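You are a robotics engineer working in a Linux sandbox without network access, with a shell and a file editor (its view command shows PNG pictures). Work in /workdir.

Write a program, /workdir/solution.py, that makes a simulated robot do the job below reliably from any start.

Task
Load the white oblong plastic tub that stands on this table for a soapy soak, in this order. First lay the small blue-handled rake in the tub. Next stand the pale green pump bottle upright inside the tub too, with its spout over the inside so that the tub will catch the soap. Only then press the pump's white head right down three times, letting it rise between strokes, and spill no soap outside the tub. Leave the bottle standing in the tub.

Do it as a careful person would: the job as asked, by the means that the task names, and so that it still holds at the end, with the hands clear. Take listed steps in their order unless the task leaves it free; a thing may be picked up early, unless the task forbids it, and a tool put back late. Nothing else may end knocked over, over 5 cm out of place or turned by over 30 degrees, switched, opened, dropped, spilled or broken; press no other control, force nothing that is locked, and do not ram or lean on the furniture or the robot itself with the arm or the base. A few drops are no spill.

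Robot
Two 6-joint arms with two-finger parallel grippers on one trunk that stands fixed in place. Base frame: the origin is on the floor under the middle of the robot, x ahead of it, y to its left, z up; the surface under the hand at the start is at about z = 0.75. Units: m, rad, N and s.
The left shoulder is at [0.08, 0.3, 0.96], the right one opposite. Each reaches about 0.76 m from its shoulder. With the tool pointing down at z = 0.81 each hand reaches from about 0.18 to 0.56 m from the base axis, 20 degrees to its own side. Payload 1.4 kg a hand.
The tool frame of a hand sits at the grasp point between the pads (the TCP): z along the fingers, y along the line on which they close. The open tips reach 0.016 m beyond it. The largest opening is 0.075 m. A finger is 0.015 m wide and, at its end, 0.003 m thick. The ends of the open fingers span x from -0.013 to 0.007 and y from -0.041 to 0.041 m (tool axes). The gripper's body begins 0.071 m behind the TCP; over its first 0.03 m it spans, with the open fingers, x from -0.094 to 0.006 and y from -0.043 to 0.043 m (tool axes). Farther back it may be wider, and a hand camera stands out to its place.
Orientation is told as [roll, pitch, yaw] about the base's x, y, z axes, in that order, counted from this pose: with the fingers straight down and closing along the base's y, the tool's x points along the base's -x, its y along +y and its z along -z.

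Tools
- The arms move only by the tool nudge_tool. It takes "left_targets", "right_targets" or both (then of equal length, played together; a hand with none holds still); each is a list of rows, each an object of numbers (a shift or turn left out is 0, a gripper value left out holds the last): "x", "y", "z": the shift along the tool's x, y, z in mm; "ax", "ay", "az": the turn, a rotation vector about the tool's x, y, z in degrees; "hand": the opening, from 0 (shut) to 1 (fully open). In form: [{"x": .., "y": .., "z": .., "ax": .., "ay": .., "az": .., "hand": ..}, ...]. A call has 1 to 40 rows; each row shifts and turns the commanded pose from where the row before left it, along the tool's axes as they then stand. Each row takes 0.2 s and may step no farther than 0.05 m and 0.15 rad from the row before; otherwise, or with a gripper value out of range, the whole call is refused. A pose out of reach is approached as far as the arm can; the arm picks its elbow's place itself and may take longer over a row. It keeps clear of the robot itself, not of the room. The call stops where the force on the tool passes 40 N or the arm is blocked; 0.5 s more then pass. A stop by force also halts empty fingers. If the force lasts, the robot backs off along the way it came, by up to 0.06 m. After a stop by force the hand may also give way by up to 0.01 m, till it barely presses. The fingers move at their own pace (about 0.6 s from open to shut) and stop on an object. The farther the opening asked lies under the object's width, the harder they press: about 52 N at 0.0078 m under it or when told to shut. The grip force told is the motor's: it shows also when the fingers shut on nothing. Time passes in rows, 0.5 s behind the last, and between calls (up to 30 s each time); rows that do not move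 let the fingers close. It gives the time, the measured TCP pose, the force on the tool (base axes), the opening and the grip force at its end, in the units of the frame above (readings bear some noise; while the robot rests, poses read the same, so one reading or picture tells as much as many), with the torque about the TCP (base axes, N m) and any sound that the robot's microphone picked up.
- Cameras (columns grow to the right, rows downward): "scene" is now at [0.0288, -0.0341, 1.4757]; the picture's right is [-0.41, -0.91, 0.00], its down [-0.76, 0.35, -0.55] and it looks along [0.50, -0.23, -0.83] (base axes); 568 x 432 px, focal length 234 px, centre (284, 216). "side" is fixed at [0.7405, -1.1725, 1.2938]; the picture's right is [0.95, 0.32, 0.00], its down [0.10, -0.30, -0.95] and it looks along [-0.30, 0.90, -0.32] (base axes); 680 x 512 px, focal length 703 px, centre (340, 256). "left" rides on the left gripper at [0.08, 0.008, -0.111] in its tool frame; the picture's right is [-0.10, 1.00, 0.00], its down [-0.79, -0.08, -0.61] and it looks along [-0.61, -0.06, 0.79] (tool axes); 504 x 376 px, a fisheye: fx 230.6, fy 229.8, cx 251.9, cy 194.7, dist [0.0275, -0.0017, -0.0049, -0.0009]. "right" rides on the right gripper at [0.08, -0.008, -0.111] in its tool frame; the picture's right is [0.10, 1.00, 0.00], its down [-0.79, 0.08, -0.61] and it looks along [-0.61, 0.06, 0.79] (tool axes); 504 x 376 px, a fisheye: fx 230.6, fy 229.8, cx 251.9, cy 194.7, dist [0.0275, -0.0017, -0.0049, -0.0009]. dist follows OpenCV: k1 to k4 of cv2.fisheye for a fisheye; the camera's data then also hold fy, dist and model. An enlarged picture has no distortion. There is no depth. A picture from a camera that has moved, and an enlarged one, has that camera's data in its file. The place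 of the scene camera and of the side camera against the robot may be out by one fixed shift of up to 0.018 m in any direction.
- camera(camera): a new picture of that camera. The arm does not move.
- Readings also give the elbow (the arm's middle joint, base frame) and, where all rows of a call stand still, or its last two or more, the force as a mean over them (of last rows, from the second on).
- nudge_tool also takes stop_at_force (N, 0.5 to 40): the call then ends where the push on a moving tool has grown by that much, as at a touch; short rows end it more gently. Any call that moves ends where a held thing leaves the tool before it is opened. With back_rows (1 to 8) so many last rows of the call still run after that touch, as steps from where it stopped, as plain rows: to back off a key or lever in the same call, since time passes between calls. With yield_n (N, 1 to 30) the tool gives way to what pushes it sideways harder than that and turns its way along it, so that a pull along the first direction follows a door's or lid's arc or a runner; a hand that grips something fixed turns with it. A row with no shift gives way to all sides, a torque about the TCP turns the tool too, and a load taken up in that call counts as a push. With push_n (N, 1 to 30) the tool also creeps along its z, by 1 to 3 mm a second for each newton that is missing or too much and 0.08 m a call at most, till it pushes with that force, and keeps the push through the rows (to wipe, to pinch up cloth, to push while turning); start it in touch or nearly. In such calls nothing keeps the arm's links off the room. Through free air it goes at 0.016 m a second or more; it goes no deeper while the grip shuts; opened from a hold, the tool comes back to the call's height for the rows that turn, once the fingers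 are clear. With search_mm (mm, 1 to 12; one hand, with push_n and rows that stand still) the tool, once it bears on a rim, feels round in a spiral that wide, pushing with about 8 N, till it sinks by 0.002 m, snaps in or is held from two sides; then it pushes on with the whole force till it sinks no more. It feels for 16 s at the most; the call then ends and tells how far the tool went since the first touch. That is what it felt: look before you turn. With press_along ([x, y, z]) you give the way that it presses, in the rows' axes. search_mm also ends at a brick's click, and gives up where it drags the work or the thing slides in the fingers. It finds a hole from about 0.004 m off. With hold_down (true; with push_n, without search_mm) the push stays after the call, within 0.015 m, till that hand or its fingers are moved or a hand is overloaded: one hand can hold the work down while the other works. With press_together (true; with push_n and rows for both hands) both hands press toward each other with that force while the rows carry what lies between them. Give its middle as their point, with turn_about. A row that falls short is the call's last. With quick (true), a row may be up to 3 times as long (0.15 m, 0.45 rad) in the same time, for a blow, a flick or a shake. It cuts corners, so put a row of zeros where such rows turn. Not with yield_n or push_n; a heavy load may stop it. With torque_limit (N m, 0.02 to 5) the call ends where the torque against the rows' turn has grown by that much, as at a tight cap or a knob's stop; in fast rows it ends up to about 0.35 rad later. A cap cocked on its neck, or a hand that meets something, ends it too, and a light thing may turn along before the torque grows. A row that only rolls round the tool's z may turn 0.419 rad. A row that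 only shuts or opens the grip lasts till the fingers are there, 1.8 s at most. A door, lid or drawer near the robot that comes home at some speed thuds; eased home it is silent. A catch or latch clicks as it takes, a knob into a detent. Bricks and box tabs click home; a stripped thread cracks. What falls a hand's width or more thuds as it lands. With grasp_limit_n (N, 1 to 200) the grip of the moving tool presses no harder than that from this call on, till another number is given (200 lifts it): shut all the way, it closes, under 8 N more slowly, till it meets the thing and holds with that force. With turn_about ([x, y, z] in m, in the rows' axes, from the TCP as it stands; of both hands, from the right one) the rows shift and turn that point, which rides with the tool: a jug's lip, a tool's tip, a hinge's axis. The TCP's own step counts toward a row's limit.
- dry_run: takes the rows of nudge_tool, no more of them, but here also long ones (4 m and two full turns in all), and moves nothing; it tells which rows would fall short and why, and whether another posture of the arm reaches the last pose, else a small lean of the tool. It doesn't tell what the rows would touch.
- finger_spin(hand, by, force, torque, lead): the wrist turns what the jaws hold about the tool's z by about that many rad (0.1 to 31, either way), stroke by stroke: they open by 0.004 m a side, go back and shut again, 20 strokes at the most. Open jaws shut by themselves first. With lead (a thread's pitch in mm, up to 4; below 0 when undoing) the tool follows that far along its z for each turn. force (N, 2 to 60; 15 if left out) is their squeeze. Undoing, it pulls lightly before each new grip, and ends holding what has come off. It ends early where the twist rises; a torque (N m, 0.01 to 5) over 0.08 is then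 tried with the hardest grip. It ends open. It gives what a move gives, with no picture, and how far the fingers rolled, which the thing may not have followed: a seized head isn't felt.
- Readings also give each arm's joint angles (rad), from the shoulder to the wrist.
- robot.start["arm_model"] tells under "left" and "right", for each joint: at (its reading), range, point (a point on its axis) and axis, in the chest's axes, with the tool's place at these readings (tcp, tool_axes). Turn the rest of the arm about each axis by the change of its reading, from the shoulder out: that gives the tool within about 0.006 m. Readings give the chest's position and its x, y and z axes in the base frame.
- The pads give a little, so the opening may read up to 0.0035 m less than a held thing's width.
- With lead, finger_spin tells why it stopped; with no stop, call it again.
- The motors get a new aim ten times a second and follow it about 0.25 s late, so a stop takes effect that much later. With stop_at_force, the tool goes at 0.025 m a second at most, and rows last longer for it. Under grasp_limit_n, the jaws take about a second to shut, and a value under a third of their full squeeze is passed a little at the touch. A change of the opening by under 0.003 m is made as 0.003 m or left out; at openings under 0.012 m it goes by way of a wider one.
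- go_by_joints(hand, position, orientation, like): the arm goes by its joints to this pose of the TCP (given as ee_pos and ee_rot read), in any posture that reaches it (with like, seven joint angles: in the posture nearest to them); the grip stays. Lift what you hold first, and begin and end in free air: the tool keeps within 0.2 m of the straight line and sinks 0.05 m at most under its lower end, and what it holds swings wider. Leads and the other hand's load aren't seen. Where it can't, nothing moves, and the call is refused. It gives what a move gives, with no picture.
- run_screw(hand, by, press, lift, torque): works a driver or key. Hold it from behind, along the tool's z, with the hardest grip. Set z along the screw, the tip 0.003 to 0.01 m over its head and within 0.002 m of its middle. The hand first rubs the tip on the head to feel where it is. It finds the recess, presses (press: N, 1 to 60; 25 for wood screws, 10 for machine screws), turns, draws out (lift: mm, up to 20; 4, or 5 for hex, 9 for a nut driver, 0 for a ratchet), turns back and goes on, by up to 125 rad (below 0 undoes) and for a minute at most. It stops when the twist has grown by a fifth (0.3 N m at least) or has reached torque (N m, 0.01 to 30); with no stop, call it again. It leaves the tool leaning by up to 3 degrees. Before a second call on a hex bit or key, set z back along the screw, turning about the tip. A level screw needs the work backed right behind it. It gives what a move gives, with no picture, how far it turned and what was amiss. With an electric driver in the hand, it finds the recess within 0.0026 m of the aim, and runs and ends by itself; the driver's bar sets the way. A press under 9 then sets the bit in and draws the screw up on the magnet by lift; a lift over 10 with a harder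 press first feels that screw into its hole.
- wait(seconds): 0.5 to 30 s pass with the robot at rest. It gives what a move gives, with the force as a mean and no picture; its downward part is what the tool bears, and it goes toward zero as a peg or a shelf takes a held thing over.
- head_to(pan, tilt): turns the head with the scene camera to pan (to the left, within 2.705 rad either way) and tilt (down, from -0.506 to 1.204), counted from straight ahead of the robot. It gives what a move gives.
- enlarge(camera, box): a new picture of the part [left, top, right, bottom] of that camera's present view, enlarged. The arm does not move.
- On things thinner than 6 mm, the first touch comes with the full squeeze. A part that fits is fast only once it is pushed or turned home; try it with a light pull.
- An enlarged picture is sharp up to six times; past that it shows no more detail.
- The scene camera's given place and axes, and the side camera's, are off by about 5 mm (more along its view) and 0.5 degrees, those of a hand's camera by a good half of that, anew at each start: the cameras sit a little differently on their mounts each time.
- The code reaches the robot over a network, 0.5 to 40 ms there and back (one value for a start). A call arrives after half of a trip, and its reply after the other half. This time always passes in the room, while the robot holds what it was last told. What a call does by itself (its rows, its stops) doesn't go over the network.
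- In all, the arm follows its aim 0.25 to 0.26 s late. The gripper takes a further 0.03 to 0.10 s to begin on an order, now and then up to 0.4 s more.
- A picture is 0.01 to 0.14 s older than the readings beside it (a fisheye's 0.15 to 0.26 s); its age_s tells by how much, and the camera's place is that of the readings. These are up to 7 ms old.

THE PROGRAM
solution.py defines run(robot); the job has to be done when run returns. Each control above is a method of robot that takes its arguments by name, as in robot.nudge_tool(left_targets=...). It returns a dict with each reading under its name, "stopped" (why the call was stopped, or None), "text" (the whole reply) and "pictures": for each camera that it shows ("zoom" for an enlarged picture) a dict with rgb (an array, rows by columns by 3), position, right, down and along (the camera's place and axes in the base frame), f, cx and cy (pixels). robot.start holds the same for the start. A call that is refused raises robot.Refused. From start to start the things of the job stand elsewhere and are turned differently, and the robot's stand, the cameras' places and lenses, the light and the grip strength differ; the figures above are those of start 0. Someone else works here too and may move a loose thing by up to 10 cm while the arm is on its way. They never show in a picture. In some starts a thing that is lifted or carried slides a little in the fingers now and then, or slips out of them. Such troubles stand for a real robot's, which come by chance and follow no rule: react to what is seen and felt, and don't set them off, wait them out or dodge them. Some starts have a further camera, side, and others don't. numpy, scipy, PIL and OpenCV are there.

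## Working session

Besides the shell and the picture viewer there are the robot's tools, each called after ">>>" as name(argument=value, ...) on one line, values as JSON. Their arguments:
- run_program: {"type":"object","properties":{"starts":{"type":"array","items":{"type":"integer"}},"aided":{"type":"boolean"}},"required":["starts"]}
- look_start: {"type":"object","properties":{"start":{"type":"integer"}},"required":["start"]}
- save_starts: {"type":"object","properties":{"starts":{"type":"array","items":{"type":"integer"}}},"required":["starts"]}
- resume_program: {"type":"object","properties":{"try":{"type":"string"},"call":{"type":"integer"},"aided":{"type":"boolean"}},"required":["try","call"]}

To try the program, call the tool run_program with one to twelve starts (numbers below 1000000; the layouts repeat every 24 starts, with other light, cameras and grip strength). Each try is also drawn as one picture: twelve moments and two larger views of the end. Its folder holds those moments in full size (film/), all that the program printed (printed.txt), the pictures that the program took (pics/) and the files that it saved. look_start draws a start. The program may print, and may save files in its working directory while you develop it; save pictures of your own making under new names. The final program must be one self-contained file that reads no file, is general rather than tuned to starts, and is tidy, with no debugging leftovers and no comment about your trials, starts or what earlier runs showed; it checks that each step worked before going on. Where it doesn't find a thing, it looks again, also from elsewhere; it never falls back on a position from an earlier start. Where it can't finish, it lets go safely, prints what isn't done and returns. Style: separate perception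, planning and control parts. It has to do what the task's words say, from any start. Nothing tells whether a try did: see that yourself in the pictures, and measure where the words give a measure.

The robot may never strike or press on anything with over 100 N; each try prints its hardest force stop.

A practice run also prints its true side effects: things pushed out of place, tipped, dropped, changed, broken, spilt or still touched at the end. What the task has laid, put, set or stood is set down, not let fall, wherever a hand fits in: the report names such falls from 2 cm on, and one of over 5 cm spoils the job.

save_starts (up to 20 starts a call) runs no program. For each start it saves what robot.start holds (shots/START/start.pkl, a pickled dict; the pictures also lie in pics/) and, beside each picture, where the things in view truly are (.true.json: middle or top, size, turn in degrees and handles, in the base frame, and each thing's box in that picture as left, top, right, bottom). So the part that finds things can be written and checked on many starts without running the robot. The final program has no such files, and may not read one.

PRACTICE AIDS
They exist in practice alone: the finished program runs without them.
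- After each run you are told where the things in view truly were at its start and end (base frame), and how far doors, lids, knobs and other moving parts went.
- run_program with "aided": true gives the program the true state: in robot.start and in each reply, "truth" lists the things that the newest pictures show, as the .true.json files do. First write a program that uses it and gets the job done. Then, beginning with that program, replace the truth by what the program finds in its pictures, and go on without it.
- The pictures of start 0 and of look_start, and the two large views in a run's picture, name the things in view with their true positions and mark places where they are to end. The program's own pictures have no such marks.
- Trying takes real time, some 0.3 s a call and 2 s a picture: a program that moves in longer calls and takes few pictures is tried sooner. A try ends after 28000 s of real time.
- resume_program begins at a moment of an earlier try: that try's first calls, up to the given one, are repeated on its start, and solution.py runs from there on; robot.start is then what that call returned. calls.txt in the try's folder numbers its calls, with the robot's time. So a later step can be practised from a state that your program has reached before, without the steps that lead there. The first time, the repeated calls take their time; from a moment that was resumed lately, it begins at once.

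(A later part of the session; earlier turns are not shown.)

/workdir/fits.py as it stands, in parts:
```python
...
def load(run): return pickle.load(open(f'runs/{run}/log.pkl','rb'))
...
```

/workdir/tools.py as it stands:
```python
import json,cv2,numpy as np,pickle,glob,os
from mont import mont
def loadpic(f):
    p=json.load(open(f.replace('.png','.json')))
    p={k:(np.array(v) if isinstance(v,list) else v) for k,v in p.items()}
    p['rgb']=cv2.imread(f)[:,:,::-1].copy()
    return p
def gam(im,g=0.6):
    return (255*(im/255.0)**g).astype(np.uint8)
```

```bash
cd /workdir && cat dev.py fits.py nt.sh t8.py t6.py; ls runs; ls runs/007_start0; cat shots/0/pics/*scene*.true.json | head -80
```

```text
import glob,os
for f in sorted(glob.glob('/workdir/src/[a-e]_*.py')): exec(compile(open(f).read(),f,'exec'))
from tools import *
def draw(view,fits,scale=2,box=None,g=0.7):
    im=cv2.resize(gam(np.clip(view.rgb,0,255)[:,:,::-1]*(0.6+0.4*view.usable[...,None]),g),None,fx=scale,fy=scale,interpolation=cv2.INTER_CUBIC)
    allp=[]
    for f in fits:
        if f is None: continue
        e=f.edges
        for u,m,fo in zip((view.project(e.points)+0.5)*scale-0.5,e.matched,e.found):
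            cv2.circle(im,(int(round(u[0])),int(round(u[1]))),1,(0,255,0) if m else((0,200,255) if fo else (0,0,255)),-1);allp.append(u)
    if box=='auto' and allp:
        a=np.array(allp);l,t=np.maximum(a.min(0)-50,0).astype(int);r,b=(a.max(0)+50).astype(int);im=im[t:b,l:r]
    return im
def tr(truth,name):
    t=[x for x in truth if x['name']==name and 'centre' in x]
    if not t:
        t=[x for x in truth if x['name']==name and 'top' in x]
        return Pose.level(*t[0]['top'][:2],t[0]['top'][2]-0.003,np.radians(t[0]['yaw'])) if t else None
    t=t[0];yaw=np.radians(t['yaw'])
    if 'bottle' in name: return Pose.level(*t['centre'][:2],t['foot_top_z'][0],yaw-np.pi/2)
    if 'rake' in name: return Pose.level(*t['centre'][:2],t['foot_top_z'][0],yaw)@Pose([-0.02,0,0])
    return Pose.level(*t['centre'][:2],t['foot_top_z'][0],yaw)
RK,TB,BT='brush-cleaning rake','soaking tub','refill pump bottle'
def ps(p): return 'None' if p is None else f"({p.pos[0]:.4f},{p.pos[1]:.4f},{p.pos[2]:.4f} y{np.degrees(p.yaw):.1f} t{np.degrees(p.tilt):.1f})"
from dev import *
import sys
def load(run): return pickle.load(open(f'runs/{run}/log.pkl','rb'))
def view_of(l):
    v=View.__new__(View);vars(v).update(l['view']);v.pose=Pose(*l['cam']);v.rgb=l['rgb'].astype(np.float32)+0.5;v.grey=v.rgb.mean(2);v.usable=l['usable'].astype(np.float32);return v
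def fit_of(l): return None if l['pose'] is None else Fit(Pose(*l['pose']),Edges(**l['edges']))
if __name__=='__main__':
    ims=[];lab=[]
    for a in sys.argv[1:]:
        run,ns=a.split(':');L=load(run)
        for n in map(int,ns.split(',')):
            ls=[l for l in L if l['kind']=='fit' and l['n']==n]
            ims.append(draw(view_of(ls[0]),[fit_of(l) for l in ls],1.5 if ls[0]['rgb'].shape[1]<520 else 756/ls[0]['rgb'].shape[1]));lab.append(f'{run} {n}')
    mont(ims,'v/a.png',2 if len(ims)<5 else 3,1 if len(ims)<5 else 0.7,lab)
#!/bin/bash
# compact notes: truth lines only when changed
awk '/truth/{k=$4 $5; v=$0; sub(/^[^]]*\] +/,"",v); if(last[k]==v) next; last[k]=v} /  error/{next} {gsub(/np.int64/,""); print}' "$1/notes.txt" | cut -c1-${2:-190}
from dev import *
def tool_of(r,side): return Pose(r[side+'_ee_pos'],Rotation.from_euler('xyz',r[side+'_ee_rot']).as_matrix()@FINGERS_DOWN)
ims=[]
def add(pic,r,s):
    v=View(pic);t=tool_of(r,s)
    im=cv2.resize(gam(np.clip(v.rgb,0,255)[150:330,130:374,::-1],0.5),None,fx=3,fy=3,interpolation=cv2.INTER_CUBIC)
    for sg in(-1,1):
        for u in v.project(t.place(Hand.finger(np.array([[.007,.016],[-.006,.016],[.007,0],[.007,-.02],[.007,-.04],[-.0275,-.0045],[-.049,-.025]]),sg,r[s+'_finger_gap']))):
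            cv2.circle(im,tuple(((u+0.5-[130,150])*3).astype(int)),2,(0,255,0),-1)
    ims.append(im)
for st in (2,3):
    S=pickle.load(open(f'shots/{st}/start.pkl','rb'));add(S['pictures']['right'],S,'right')
L=pickle.load(open(f'runs/005_start1/log.pkl','rb'));P=[l for l in L if l['tag']=='pose']
for i in (8,15): add(P[i]['pic'],P[i]['read'],P[i]['cam'])
mont(ims,'v/a.png',2)
from dev import *
import time,sys
class FakeTable:
    def __init__(s,T):
        s.front=[t for t in T if 'top' in t['name'] and 'table drawer' in t['name'] or t['name']=='centre table drawer'][0]['handles'][0][0]-0.003
        s.T=T
    def room_at(s,p): return np.clip(np.minimum(p[...,0]-s.front,s.front+0.25-p[...,0]),0,1)
def truth_of(s):
    T=[]
    for f in sorted(glob.glob(f'shots/{s}/pics/*.true.json')): T+=json.load(open(f))['things']
    return T
arms=[Arm('left'),Arm('right')]
H=[rake_handling(),bottle_handling()]
if __name__=='__main__':
  g=H[1].grasps;print([(round(np.degrees(np.arctan2(-r[0,1],r[1,1]))),round(np.degrees(np.arccos(min(1,-r[2,2])))),round(c,1)) for r,c in zip(g.rot,H[1].costs)])
  for s in range(9,24):
    T=truth_of(s);scene=dict(tub=tr(T,TB),rake=tr(T,RK),bottle=tr(T,BT))
    if any(v is None for v in scene.values()): print(s,'missing');continue
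    table=FakeTable(T);o=f'{s}:';t=time.time()
    for h in H:
        for hop in range(4):
            X=Transfer(h,scene,table,arms);c,a,k=X.best_grasp(h.opening)
            if not np.isfinite(c): o+=' NOPLAN';break
            P,Ls=X.best_places(arms[a],h.grasps[k],h.backs[k])
            st=(scene[h.name]@h.grasps[k]).shifted(LIFT*UP);pr=np.concatenate([Hand.probes(h.width),at_height(h.grasps[k].local(h.shape.PROBES),0)])
            for i in range(20):
                w=route(arms[a],st,(P[i]@h.grasps[k]).shifted(Ls[i]*UP),pr,X.obstacles)
                if w is not None: break
            scene[h.name]=P[i]
            o+=f" {h.name[0]}{'LR'[a]} c{c:.1f} l{np.degrees(np.arccos(min(1,-h.grasps.rot[k,2,2]))):.0f} i{i} z{w.pos[:,2].max() if w is not None else 0:.2f}"
            if Ls[i]>LIFT: break
    l=scene['tub'].inverse()@scene['bottle'];pc=[press_poses(a,scene['bottle'][None])[1][0] for a in arms]
    print(o,f'noz{nozzle_inside(l):.3f} room{room_in_tub(Bottle,l):.3f} press{np.argmin(pc)}',f'{time.time()-t:.1f}s',flush=True)
003_start1
004_start1
005_start1
005_start5
005_start8
006_start1
007_start0
007_start2
007_start3
007_start4
007_start6
007_start7
calls.txt
film
film.png
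log.pkl
notes.txt
pics
printed.txt
solution.py
{"time_s": 0.0, "things": [{"name": "brush-cleaning rake", "centre": [0.431, 0.147, 0.757], "size": [0.122, 0.038, 0.014], "yaw": 34.0, "tilt": 0, "foot_top_z": [0.75, 0.764], "box": [170, 252, 202, 275]}, {"name": "soaking tub", "top": [0.48, -0.223, 0.753], "size": [0.25, 0.13], "yaw": -36.0}, {"name": "refill pump bottle", "centre": [0.492, -0.005, 0.813], "size": [0.075, 0.056, 0.127], "yaw": -69.0, "tilt": 0, "foot_top_z": [0.75, 0.877], "box": [207, 207, 238, 241]}, {"name": "refill bottle's pump", "centre": [0.482, -0.009, 0.909], "handles": [[0.492, -0.005, 0.921]], "moves": "slides", "axis": [0.0, 0.0, -1.0], "now": -0.0, "shut_open": [0.0, 0.013], "box": [209, 200, 232, 223]}, {"name": "soaking tub", "centre": [0.48, -0.223, 0.787], "size": [0.27, 0.15, 0.075], "yaw": -36.0, "tilt": 0, "foot_top_z": [0.75, 0.825], "box": [253, 171, 309, 248]}, {"name": "sponge", "centre": [0.65, 0.35, 0.766], "corners": [[0.695, 0.32, 0.779], [0.695, 0.38, 0.753], [0.605, 0.38, 0.753], [0.605, 0.32, 0.753]], "top_z": 0.782, "box": [101, 215, 127, 241]}, {"name": "top left table drawer", "centre": [0.506, 0.386, 0.619], "handles": [[0.308, 0.387, 0.659]], "moves": "slides", "axis": [-1.0, 0.0, 0.0], "now": 0.0, "shut_open": [0.0, 0.344], "box": [50, 299, 203, 363]}, {"name": "old toothbrush", "centre": [0.66, 0.115, 0.758], "size": [0.19, 0.015, 0.017], "yaw": -10.0, "tilt": 0, "foot_top_z": [0.75, 0.767], "handles": [[0.623, 0.121, 0.754]], "box": [180, 188, 185, 229]}, {"name": "top right table drawer", "centre": [0.506, -0.494, 0.619], "handles": [[0.308, -0.494, 0.659]], "moves": "slides", "axis": [-1.0, 0.0, 0.0], "now": 0.0, "shut_open": [0.0, 0.344], "box": [310, 222, 376, 259]}, {"name": "lilac hairbrush", "centre": [0.706,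 0.26, 0.764], "size": [0.224, 0.048, 0.029], "yaw": 3.0, "tilt": 0, "foot_top_z": [0.75, 0.779], "box": [129, 188, 151, 236]}, {"name": "centre table drawer", "centre": [0.506, -0.055, 0.618], "handles": [[0.308, -0.055, 0.659]], "moves": "slides", "axis": [-1.0, 0.0, 0.0], "now": 0.0, "shut_open": [0.0, 0.344], "box": [196, 249, 312, 306]}, {"name": "hair dryer plug", "centre": [0.678, 0.575, 0.791], "size": [0.036, 0.04, 0.041], "yaw": -90.0, "tilt": 0, "foot_top_z": [0.77, 0.811], "box": [23, 237, 41, 253]}, {"name": "plastic cup", "centre": [0.805, 0.35, 0.8], "size": [0.074, 0.072, 0.1], "yaw": -90.0, "tilt": 0, "foot_top_z": [0.75, 0.85], "box": [86, 176, 122, 207]}, {"name": "mint hairbrush", "centre": [0.776, -0.398, 0.764], "size": [0.224, 0.048, 0.029], "yaw": 6.0, "tilt": 0, "foot_top_z": [0.75, 0.779], "box": [276, 133, 303, 164]}, {"name": "flat hair tangle", "centre": [0.817, -0.395, 0.782], "corners": [[0.819, -0.409, 0.78], [0.819, -0.384, 0.782], [0.813, -0.382, 0.781], [0.814, -0.409, 0.779]], "top_z": 0.786}]}
```

View /workdir/start0/pics/000_scene.png

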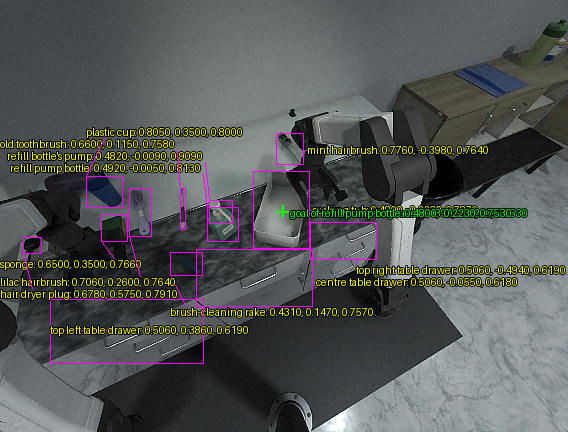

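View /workdir/start0/pics/000_side.png

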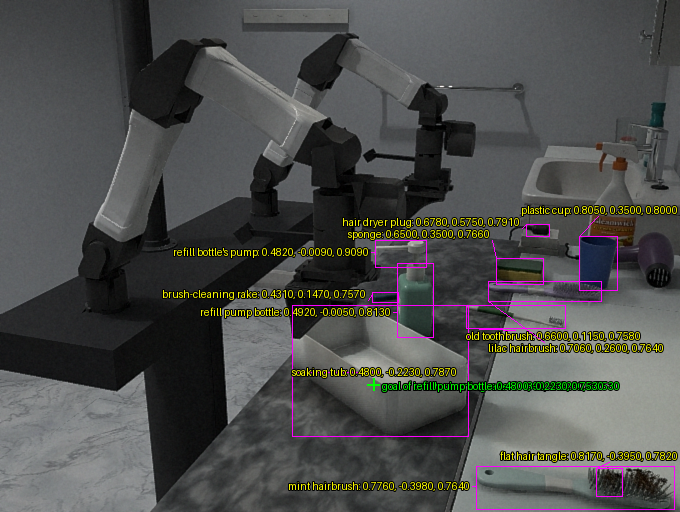

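```bash
cd /workdir && ./nt.sh runs/007_start0 200 | head -70; echo ------; ./nt.sh runs/007_start3 200 | head -50
```

```text
[3 3.5]       truth g rake [0.431, 0.147, 0.757] 34.0 0 [0.75, 0.764]
[3 3.5]       truth bottle [0.492, -0.005, 0.813] -69.0 0 [0.75, 0.877]
[3 3.5]       truth ng tub [0.48, -0.223, 0.787] -36.0 0 [0.75, 0.825]
[9 12.2] parked [1.9 1.3 4.8]
[10 14.9] parked [0.9 0.2 4.8]
[16 14.9] survey {'tub': '(0.4762,-0.2370,0.7500 y143.6 t0.0)', 'bottle': '(0.4895,-0.0187,0.7500 y-159.4 t0.0)', 'rake': '(0.4099,0.1209,0.7500 y33.7 t0.0)'}
[16 14.9] plan rake 1.413772385123655 1 4 (-0.0055,0.0000,0.0189 y180.0 t160.0)
[19 26.5] look right True ((237), 289)
[19 26.5]   refit rake (0.4102,0.1213,0.7500 y34.2 t0.0) 0.96 84 [0.4 0.4 0. ]
[22 29.5] look right True ((188), 216)
[22 29.5]   refit rake (0.4101,0.1214,0.7500 y34.3 t0.0) 0.94 79 [-0.1  0.1  0. ]
[26 34.7] at grasp (-0.0012,0.0006,-0.0009 y-0.1 t0.2)
[27 35.8] gap 0.0168
[30 38.2]       truth g rake [0.43, 0.153, 0.802] 34.0 1 [0.794, 0.81]
[30 38.2] look right True ((253), 291)
[30 38.2]   held (0.4129,0.1318,0.7946 y34.2 t1.6) 1.0 33 [ 4.3  5.2 -4.5  0.  -0.8 -0.2]
[31 45.9] place (0.4955,-0.2512,0.7540 y-24.4 t0.0) 0.095
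[32 45.9]       truth g rake [0.505, -0.241, 0.863] -24.0 1 [0.854, 0.871]
[32 45.9] look right True ((208), 226)
[32 45.9]   held (0.4866,-0.2472,0.8530 y-24.5 t1.0) 1.0 34 [ 0.7 -0.8 -0.2  0.  -0.1 -0.2]
[32 45.9]   refit tub (0.4772,-0.2375,0.7500 y143.5 t0.0) 0.89 91 [ 1.  -0.5  0. ]
[35 49.1]       truth g rake [0.517, -0.243, 0.79] -24.0 0 [0.783, 0.798]
[35 49.1] look right True ((118), 128)
[35 49.1]   held (0.4993,-0.2481,0.7815 y-24.7 t1.0) 1.0 34 [-0.1 -0.  -0.2  0.   0.2  0. ]
[35 49.1] low (0.4993,-0.2481,0.7815 y-24.7 t1.0) [1.6 1.  0.9]
[36 52.0] down (0.4910,-0.2496,0.7528 y-24.6 t1.1) [-1.7  1.   3.8]
[39 55.2]       truth g rake [0.509, -0.245, 0.761] -24.0 0 [0.754, 0.768]
[39 55.2] look right True ((193), 212)
[39 55.2]   refit rake (0.4876,-0.2507,0.7540 y-23.7 t0.0) 1.0 86 [-8.8  1.   0. ]
[40 59.4] parked [ 0.3 -2.  -3.9]
[46 59.4] survey {'tub': '(0.4760,-0.2370,0.7500 y143.6 t0.0)', 'bottle': '(0.4896,-0.0189,0.7500 y-159.4 t0.0)', 'rake': '(0.4871,-0.2506,0.7540 y-24.1 t0.0)'}
[46 59.4] plan bottle 1.73978203633339 1 27 (0.0043,-0.0008,0.1267 y-10.0 t152.0)
[49 67.8] look right True ((264), 300)
[49 67.8]   refit bottle (0.4895,-0.0184,0.7500 y-158.2 t0.0) 0.97 107 [-0.1  0.4  0. ]
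[52 70.7] look right True ((240), 274)
[52 70.7]   refit bottle (0.4897,-0.0185,0.7500 y-159.3 t0.0) 0.96 104 [ 0.2 -0.1  0. ]
[54 74.0] at grasp (-0.0009,0.0009,-0.0008 y0.0 t0.2)
[55 75.7] gap 0.0312
[57 77.2]       truth bottle [0.48, -0.006, 0.816] -67.0 1 [0.752, 0.88]
[57 77.2] look right True ((194), 215)
[57 77.2]   held (0.4777,-0.0200,0.8068 y-159.7 t9.6) 0.31 93 [13.8 -3.2 19.1 -0.6 -9.7 -0.4]
[58 82.3] place (0.4260,-0.1835,0.7540 y-72.4 t0.0) 0.095
[59 82.3]       truth g rake [0.498, -0.305, 0.761] 2.0 0 [0.754, 0.768]
[59 82.3]       truth bottle [0.428, -0.172, 0.86] 20.0 9 [0.792, 0.927]
[59 82.3]       truth ng tub [0.462, -0.299, 0.787] -10.0 0 [0.75, 0.825]
[59 82.3] look right True ((52), 61)
[59 82.3]   held (0.4249,-0.1913,0.8542 y-71.0 t7.7) 0.34 93 [ 3.8 -1.1  2.3 -0.3 -7.4  1. ]
[59 82.3]   refit tub (0.4730,-0.2377,0.7500 y139.0 t0.0) 0.34 80 [-3.  -0.8  0. ]
[59 82.3] UPSET the tub is not where it was
[60 82.3] look right True ((67), 80)
[63 89.2] parked [ 1.2 -0.1 -5.6]
[64 89.2]       truth bottle [0.254, -0.472, 0.881] -123.0 18 [0.809, 0.952]
[64 89.2]       truth ng tub [0.462, -0.3, 0.787] -10.0 0 [0.75, 0.825]
[67 89.2] not found bottle
[68 89.2] survey {'tub': '(0.4587,-0.3138,0.7500 y169.8 t0.0)', 'bottle': '(0.4897,-0.0185,0.7500 y-159.3 t0.0)', 'rake': '(0.4743,-0.3208,0.7540 y1.9 t0.0)'}
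[68 89.2] plan bottle 3.0721069693785408 1 27 (0.0043,-0.0008,0.1267 y-10.0 t152.0)
[69 92.5] SOUND ['heard: thud']
[71 97.2]       truth bottle [0.201, -0.51, 0.046] -51.0 73 [0.0, 0.091]
[71 97.2] look right True ((444), 472)
[71 97.2]   refit bottle (0.4897,-0.0185,0.7500 y-159.3 t0.0) 0.0 110 [0. 0. 0.]
[71 97.2] UPSET the bottle is not where it was
[72 97.2] look right True ((439), 463)
[75 104.4] parked [ 0.5  1.8 -1.8]
[79 104.4] not found bottle
[80 104.4] survey {'tub': '(0.4587,-0.3139,0.7500 y169.8 t0.0)', 'bottle': '(0.4897,-0.0185,0.7500 y-159.3 t0.0)', 'rake': '(0.4743,-0.3208,0.7540 y1.8 t0.0)'}
[80 104.4] plan bottle 3.1748906204628073 0 28 (0.0040,-0.0007,0.1261 y-10.0 t145.0)
[83 112.8] look left True ((368), 403)
[83 112.8]   refit bottle (0.4897,-0.0185,0.7500 y-159.3 t0.0) 0.0 102 [0. 0. 0.]
[83 112.8] UPSET the bottle is not where it was
[84 112.8] look left True ((368), 405)
------
[3 3.5]       truth g rake [0.399, 0.31, 0.757] 151.0 0 [0.75, 0.764]
[3 3.5]       truth bottle [0.451, 0.112, 0.813] -172.0 0 [0.75, 0.877]
[3 3.5]       truth ng tub [0.437, -0.144, 0.787] -22.0 0 [0.75, 0.825]
[9 12.0] parked [ 0.2 -0.8  4.2]
[10 14.7] parked [0.2 0.1 3.6]
[16 14.7] survey {'tub': '(0.4308,-0.1430,0.7500 y158.2 t0.0)', 'bottle': '(0.4442,0.1140,0.7500 y97.9 t0.0)', 'rake': '(0.4077,0.3005,0.7500 y151.3 t0.0)'}
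[16 14.7] plan rake 2.0291688297044503 0 13 (0.0103,-0.0000,0.0183 y-0.0 t140.0)
[19 24.5] look left True ((232), 265)
[19 24.5]   refit rake (0.4122,0.2982,0.7500 y151.2 t0.0) 0.85 75 [ 4.6 -2.4  0. ]
[22 27.4] look left True ((193), 220)
[22 27.4]   refit rake (0.4143,0.2966,0.7500 y150.9 t0.0) 0.83 66 [ 2.  -1.5  0. ]
[24 30.8] at grasp (0.0007,-0.0005,0.0008 y0.1 t0.1)
[25 31.9] gap 0.0166
[27 33.2]       truth g rake [0.396, 0.31, 0.792] 151.0 0 [0.784, 0.799]
[27 33.2] look left True ((187), 223)
[27 33.2]   held (0.4085,0.2980,0.7858 y150.6 t5.6) 0.6 20 [ 3.1 -0.5  1.1  0.  -5.1 -0.3]
[29 43.2] place (0.4927,-0.1821,0.7540 y146.2 t0.0) 0.095
[30 43.2]       truth g rake [0.484, -0.162, 0.852] 146.0 5 [0.839, 0.864]
[30 43.2] look left False ((187), 223)
[30 43.2]   held (0.4923,-0.1839,0.8557 y146.2 t0.8) 0.64 19 [ 0.7 -0.1 -0.  -0.1 -0.1 -0.4]
[30 43.2]   refit tub (0.4481,-0.1612,0.7500 y160.2 t0.0) 0.43 95 [ 17.3 -18.3   0. ]
[30 43.2] UPSET the tub is not where it was
[31 43.2] look left False ((187), 223)
[34 51.9] parked [ 2.2  1.4 -0.6]
[35 51.9]       truth g rake [0.28, 0.504, 0.978] -135.0 30 [0.942, 1.015]
[39 51.9] not found rake
[39 51.9] survey {'tub': '(0.4308,-0.1430,0.7500 y158.2 t0.0)', 'bottle': '(0.4442,0.1140,0.7500 y98.0 t0.0)', 'rake': '(0.4143,0.2966,0.7500 y150.9 t0.0)'}
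[39 51.9] plan rake 2.029136789979773 0 13 (0.0103,-0.0000,0.0183 y-0.0 t140.0)
[40 57.7] SOUND ['heard: thud, thud']
[42 61.6]       truth g rake [-0.056, 0.437, 0.006] 4.0 179 [-0.002, 0.013]
[42 61.6] look left True ((229), 259)
[42 61.6]   refit rake (0.4143,0.2966,0.7500 y150.9 t0.0) 0.0 77 [0. 0. 0.]
[42 61.6] UPSET the rake is not where it was
[43 61.6] look left True ((233), 264)
[46 67.5] parked [-0.3 -1.7  1. ]
[51 67.5] not found rake
[51 67.5] survey {'tub': '(0.4308,-0.1430,0.7500 y158.2 t0.0)', 'bottle': '(0.4442,0.1140,0.7500 y97.8 t0.0)', 'rake': '(0.4143,0.2966,0.7500 y150.9 t0.0)'}
[51 67.5] plan rake 2.0291950197051745 0 13 (0.0103,-0.0000,0.0183 y-0.0 t140.0)
[54 77.0] look left True ((235), 260)
[54 77.0]   refit rake (0.4143,0.2966,0.7500 y150.9 t0.0) 0.0 77 [0. 0. 0.]
[54 77.0] UPSET the rake is not where it was
[55 77.0] look left True ((230), 257)
[58 82.9] parked [ 0.8 -2.6  0.5]
[63 82.9] not found rake
[63 82.9] survey {'tub': '(0.4308,-0.1430,0.7500 y158.2 t0.0)', 'bottle': '(0.4442,0.1140,0.7500 y98.0 t0.0)', 'rake': '(0.4143,0.2966,0.7500 y150.9 t0.0)'}
[63 82.9] plan rake 2.0291333386572328 0 13 (0.0103,-0.0000,0.0183 y-0.0 t140.0)
[66 92.7] look left True ((236), 265)
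[66 92.7]   refit rake (0.4143,0.2966,0.7500 y150.9 t0.0) 0.0 77 [0. 0. 0.]
[66 92.7] UPSET the rake is not where it was
[67 92.7] look left True ((233), 259)
```

```bash
cd /workdir && ./nt.sh runs/007_start2 200 | head -120; python - <<'E'
import pickle
L=pickle.load(open('runs/007_start2/log.pkl','rb'))
c=[l for l in L if l['kind']=='call']
print(c[1]['reply'].keys()); print(c[1]['reply']['text'])
E
```

```text
[3 3.5]       truth g rake [0.421, 0.188, 0.757] -179.0 0 [0.75, 0.764]
[3 3.5]       truth bottle [0.444, 0.052, 0.813] 166.0 0 [0.75, 0.877]
[3 3.5]       truth ng tub [0.466, -0.207, 0.787] -116.0 0 [0.75, 0.825]
[9 12.1] parked [ 0.8 -0.1  5.2]
[10 14.8] parked [ 0.  -0.4  3.9]
[16 14.8] survey {'tub': '(0.4746,-0.2182,0.7500 y63.3 t0.0)', 'bottle': '(0.4557,0.0414,0.7500 y76.0 t0.0)', 'rake': '(0.4530,0.1778,0.7500 y-178.6 t0.0)'}
[16 14.8] plan rake 2.2008022206763966 0 9 (0.0000,0.0000,0.0175 y-0.0 t180.0)
[19 25.0] look left True ((283), 329)
[19 25.0]   refit rake (0.4542,0.1779,0.7500 y-179.2 t0.0) 0.98 93 [1.2 0.1 0. ]
[22 27.9] look left True ((187), 201)
[22 27.9]   refit rake (0.4549,0.1779,0.7500 y-179.1 t0.0) 0.9 90 [0.6 0.  0. ]
[24 31.2] at grasp (-0.0004,-0.0002,-0.0013 y-0.0 t0.2)
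[25 32.5] gap 0.0168
[27 34.0]       truth g rake [0.419, 0.189, 0.789] -179.0 1 [0.781, 0.797]
[27 34.0] look left True ((193), 214)
[27 34.0]   held (0.4539,0.1784,0.7785 y-179.3 t1.6) 1.0 36 [-1.1  0.  -3.9 -0.  -0.8 -0.2]
[28 41.2] place (0.3450,0.0300,0.7500 y80.0 t0.0) 0.04
[29 41.2]       truth g rake [0.337, 0.069, 0.802] 81.0 1 [0.794, 0.81]
[29 41.2] look left True ((26), 45)
[29 41.2]   held (0.3438,0.0346,0.7905 y80.9 t1.1) 1.0 37 [-0.4  1.2 -2.   0.  -0.2  0.5]
[32 43.5]       truth g rake [0.341, 0.065, 0.786] 81.0 1 [0.777, 0.794]
[32 43.5] look left True ((21), 32)
[32 43.5]   held (0.3478,0.0308,0.7755 y80.4 t0.6) 0.97 38 [-0.   0.4  0.5  0.   0.3 -0. ]
[32 43.5] low (0.3478,0.0308,0.7755 y80.4 t0.6) [-2.1  2.8  2.2]
[33 45.9] down (0.3418,0.0328,0.7464 y80.3 t1.0) [ 0.5 -0.1  3. ]
[36 49.1]       truth g rake [0.336, 0.067, 0.757] 80.0 0 [0.75, 0.764]
[36 49.1] look left True ((23), 41)
[36 49.1]   refit rake (0.3427,0.0358,0.7500 y80.0 t0.0) 0.96 92 [-2.3  5.8  0. ]
[37 55.2] parked [-0.3 -1.7 -1.1]
[43 55.2] survey {'tub': '(0.4746,-0.2182,0.7500 y63.3 t0.0)', 'bottle': '(0.4556,0.0414,0.7500 y76.0 t0.0)', 'rake': '(0.3428,0.0368,0.7500 y79.8 t0.0)'}
[43 55.2] plan rake 0.2007458917708811 1 3 (-0.0028,0.0000,0.0185 y180.0 t170.0)
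[46 66.5] look right True ((74), 105)
[46 66.5]   refit rake (0.3430,0.0376,0.7500 y80.1 t0.0) 0.98 87 [0.2 0.7 0. ]
[49 69.5] look right True ((48), 60)
[49 69.5]   refit rake (0.3430,0.0379,0.7500 y79.7 t0.0) 0.91 85 [0.  0.3 0. ]
[51 72.8] at grasp (-0.0005,-0.0011,-0.0018 y0.1 t0.3)
[52 73.9] gap 0.0171
[55 76.3]       truth g rake [0.338, 0.066, 0.795] 80.0 0 [0.788, 0.802]
[55 76.3] look right True ((31), 46)
[55 76.3]   held (0.3455,0.0385,0.7841 y79.2 t0.8) 1.0 36 [ 3.2 -2.4 -3.6  0.1 -1.1 -0.4]
[56 82.1] place (0.4853,-0.1968,0.7540 y63.3 t0.0) 0.095
[57 82.1]       truth g rake [0.478, -0.166, 0.867] 64.0 1 [0.86, 0.875]
[57 82.1] look right True ((88), 115)
[57 82.1]   held (0.4806,-0.1921,0.8563 y64.0 t1.7) 1.0 36 [ 1.7  0.5 -2.8  0.  -0.9  0.5]
[57 82.1]   refit tub (0.4771,-0.2158,0.7500 y62.8 t0.0) 0.75 88 [2.5 2.5 0. ]
[60 85.3]       truth g rake [0.488, -0.166, 0.791] 64.0 1 [0.782, 0.8]
[60 85.3] look right True ((62), 79)
[60 85.3]   held (0.4893,-0.1910,0.7773 y63.0 t1.0) 1.0 36 [ 0.4 -0.1 -1.  -0.1 -0.1 -0. ]
[60 85.3] low (0.4893,-0.1910,0.7773 y63.0 t1.0) [ 0.8 -0.5  1.5]
[61 87.7] down (0.4802,-0.1937,0.7498 y62.9 t1.5) [3.  1.4 3.2]
[64 91.4]       truth g rake [0.48, -0.169, 0.761] 64.0 0 [0.754, 0.768]
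[64 91.4] look right True ((85), 104)
[64 91.4]   refit rake (0.4801,-0.1978,0.7540 y62.8 t0.0) 0.89 90 [-7.9 -3.4  0. ]
[65 96.5] parked [ 0.   0.5 -0.4]
[71 96.5] survey {'tub': '(0.4746,-0.2182,0.7500 y63.3 t0.0)', 'bottle': '(0.4554,0.0413,0.7500 y75.9 t0.0)', 'rake': '(0.4797,-0.1994,0.7540 y63.0 t0.0)'}
[71 96.5] plan bottle 0.5778391975084897 1 3 (-0.0043,0.0008,0.1267 y170.0 t152.0)
[74 105.0] look right True ((146), 194)
[74 105.0]   refit bottle (0.4557,0.0414,0.7500 y76.1 t0.0) 0.88 115 [0.3 0.1 0. ]
[77 107.9] look right True ((142), 184)
[77 107.9]   refit bottle (0.4557,0.0413,0.7500 y75.3 t0.0) 0.92 114 [ 0.  -0.1  0. ]
[79 111.2] at grasp (0.0000,0.0002,0.0001 y-0.0 t0.0)
[80 112.5] gap 0.0311
[83 114.9]       truth bottle [0.443, 0.051, 0.85] 166.0 1 [0.786, 0.914]
[83 114.9] look right True ((123), 160)
[83 114.9]   held (0.4538,0.0399,0.7858 y75.6 t0.7) 0.93 96 [ 0.8 -0.3 -0.1  0.4 -0.5  0.2]
[84 120.4] place (0.4423,-0.2826,0.7540 y63.3 t0.0) 0.095
[85 120.4]       truth bottle [0.428, -0.269, 0.908] 153.0 1 [0.844, 0.972]
[85 120.4] look right True ((86), 109)
[85 120.4]   held (0.4365,-0.2829,0.8474 y61.2 t1.4) 0.98 102 [-0.2 -0.7 -5.3 -0.1  0.7 -1.4]
[85 120.4]   refit tub (0.4751,-0.2211,0.7500 y63.8 t0.0) 0.7 133 [ 0.4 -2.8  0. ]
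[88 123.6]       truth bottle [0.432, -0.274, 0.838] 155.0 1 [0.774, 0.902]
[88 123.6] look right True ((86), 118)
[88 123.6]   held (0.4423,-0.2866,0.7748 y63.2 t0.4) 0.9 101 [ 1.   0.5 -0.1  0.2 -0.4 -0.2]
[88 123.6] low (0.4423,-0.2866,0.7748 y63.2 t0.4) [-2.6 -1.1 -0.9]
[89 126.7] down (0.4292,-0.2880,0.7540 y63.5 t2.2) [ 1.  -1.8  6.9]
[92 130.8]       truth bottle [0.421, -0.276, 0.817] 155.0 0 [0.754, 0.881]
[92 130.8] look right True ((85), 119)
[92 130.8]   refit bottle (0.4325,-0.2888,0.7540 y63.4 t0.0) 0.85 89 [-10.8  -3.2   0. ]
[93 134.9] parked [-0.7  1.9  0.3]
[99 134.9] survey {'tub': '(0.4748,-0.2183,0.7500 y63.3 t0.0)', 'bottle': '(0.4300,-0.2872,0.7540 y64.0 t0.0)', 'rake': '(0.4798,-0.1993,0.7540 y63.1 t0.0)'}
[102 140.7] look right True ((264), 309)
[102 140.7]   refit bottle (0.4305,-0.2879,0.7540 y66.9 t0.0) 0.57 103 [ 0.5 -0.7  0. ]
[106 144.2] look right True ((261), 320)
[106 144.2]   refit bottle (0.4313,-0.2875,0.7540 y66.6 t0.0) 0.51 103 [0.8 0.4 0. ]
[107 147.7] press 14.0 [ -1.7   1.3 -10.1] [-0.   0.4 -0.2] [ 2.9  0.5 17.1]
[108 149.1] press 19.0 [ -2.1   1.5 -11. ] [-0.1  0.3 -0.2] [ 0.1 -1.  21.7]
[109 149.1]       truth bottle [0.422, -0.276, 0.817] 155.0 0 [0.754, 0.881]
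[109 149.1]       truth pump 0.013
[109 149.1] look right True ((253), 305)
[112 152.1] look right True ((260), 315)
[112 152.1]   refit bottle (0.4297,-0.2875,0.7540 y65.8 t0.0) 0.54 102 [-1.7  0.1  0. ]
[113 155.9] press 14.0 [ -1.6  -0.1 -10.7] [-0.1  0.6  0.1] [ 2.8 -0.2 17. ]
[114 157.2] press 19.0 [ -1.9   0.6 -11.2] [ 0.   0.5 -0.2] [-1.1 -0.6 19.6]
[115 157.2] look right True ((255), 312)
[118 160.3] look right True ((261), 318)
[118 160.3]   refit bottle (0.4325,-0.2874,0.7540 y65.1 t0.0) 0.47 105 [2.8 0.1 0. ]
[118 160.3] UPSET the bottle is not where it was
[119 160.3] look right True ((265), 314)
[123 166.9] parked [-1.   0.5 -0.5]
[129 166.9] survey {'tub': '(0.4748,-0.2182,0.7500 y63.3 t0.0)', 'bottle': '(0.4300,-0.2870,0.7540 y63.9 t0.0)', 'rake': '(0.4798,-0.1993,0.7540 y63.2 t0.0)'}
[132 172.7] look right True ((266), 308)
[132 172.7]   refit bottle (0.4303,-0.2873,0.7540 y67.8 t0.0) 0.58 102 [ 0.4 -0.3  0. ]
[135 175.2] look right True ((267), 315)
[135 175.2]   refit bottle (0.4304,-0.2876,0.7540 y66.7 t0.0) 0.55 103 [ 0.1 -0.3  0. ]
[136 178.7] press 14.0 [ -1.5   0.6 -10.3] [-0.1  0.6 -0.1] [ 2.7 -0.2 17.9]
[137 180.0] press 19.0 [ -1.5   0.8 -11. ] [ 0.   0.6 -0.1] [-1.6 -0.5 20.8]
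[138 180.0] look right True ((260), 307)
[140 185.3] parked [-0.9  1.  -2.3]
[146 185.3] survey {'tub': '(0.4749,-0.2182,0.7500 y63.3 t0.0)', 'bottle': '(0.4302,-0.2870,0.7540 y64.2 t0.0)', 'rake': '(0.4798,-0.1992,0.7540 y63.2 t0.0)'}
dict_keys(['stopped', 'text', 'time_s', 'left_ee_pos', 'left_ee_rot', 'left_wrist_force', 'left_torque', 'left_finger_gap', 'left_finger_force', 'left_joint angles', 'left_elbow', 'right_ee_pos', 'right_ee_rot', 'right_wrist_force', 'right_torque', 'right_finger_gap', 'right_finger_force', 'right_joint angles', 'right_elbow', "left joints allow a turn about the tool's z of", 'chest position', 'chest axes', 'head pan, tilt', 'truth'])
time_s: 3.5
left_ee_pos: [0.4008, 0.3004, 1.0005]
left_ee_rot: [0.005, -0.894, -0.002]
left_wrist_force: [2.5, 1.1, 1.6]
left_torque: [0.01, 0.05, -0.03]
left_finger_gap: 0.075
left_finger_force: 0.1
left_joint angles: [0.002, -0.347, 0.0, 2.25, 0.347, 1.576, 0.0]
left_elbow: [-0.01, 0.3001, 1.2081]
right_ee_pos: [0.3978, -0.3007, 0.8845]
right_ee_rot: [0.007, -0.004, 0.002]
right_wrist_force: [0.7, -0.2, 0.1]
right_torque: [0.0, 0.0, 0.02]
right_finger_gap: 0.075
right_finger_force: 0.1
right_joint angles: [-0.005, 0.468, 0.0, 1.628, 1.044, 1.564, -0.005]
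right_elbow: [0.1992, -0.3012, 1.196]
left joints allow a turn about the tool's z of: [2.094, -2.094]
chest position: [0.0001, 0.0001, 0.9602]
chest axes: [[1.0, 0.0, 0.0], [0.0, 1.0, 0.0], [0.0, 0.0, 1.0]]
head pan, tilt: [0.171, 1.138]
```

```bash
cd /workdir && python fits.py 007_start2:106,92 007_start0:52,57
```

```text
(no output)
```

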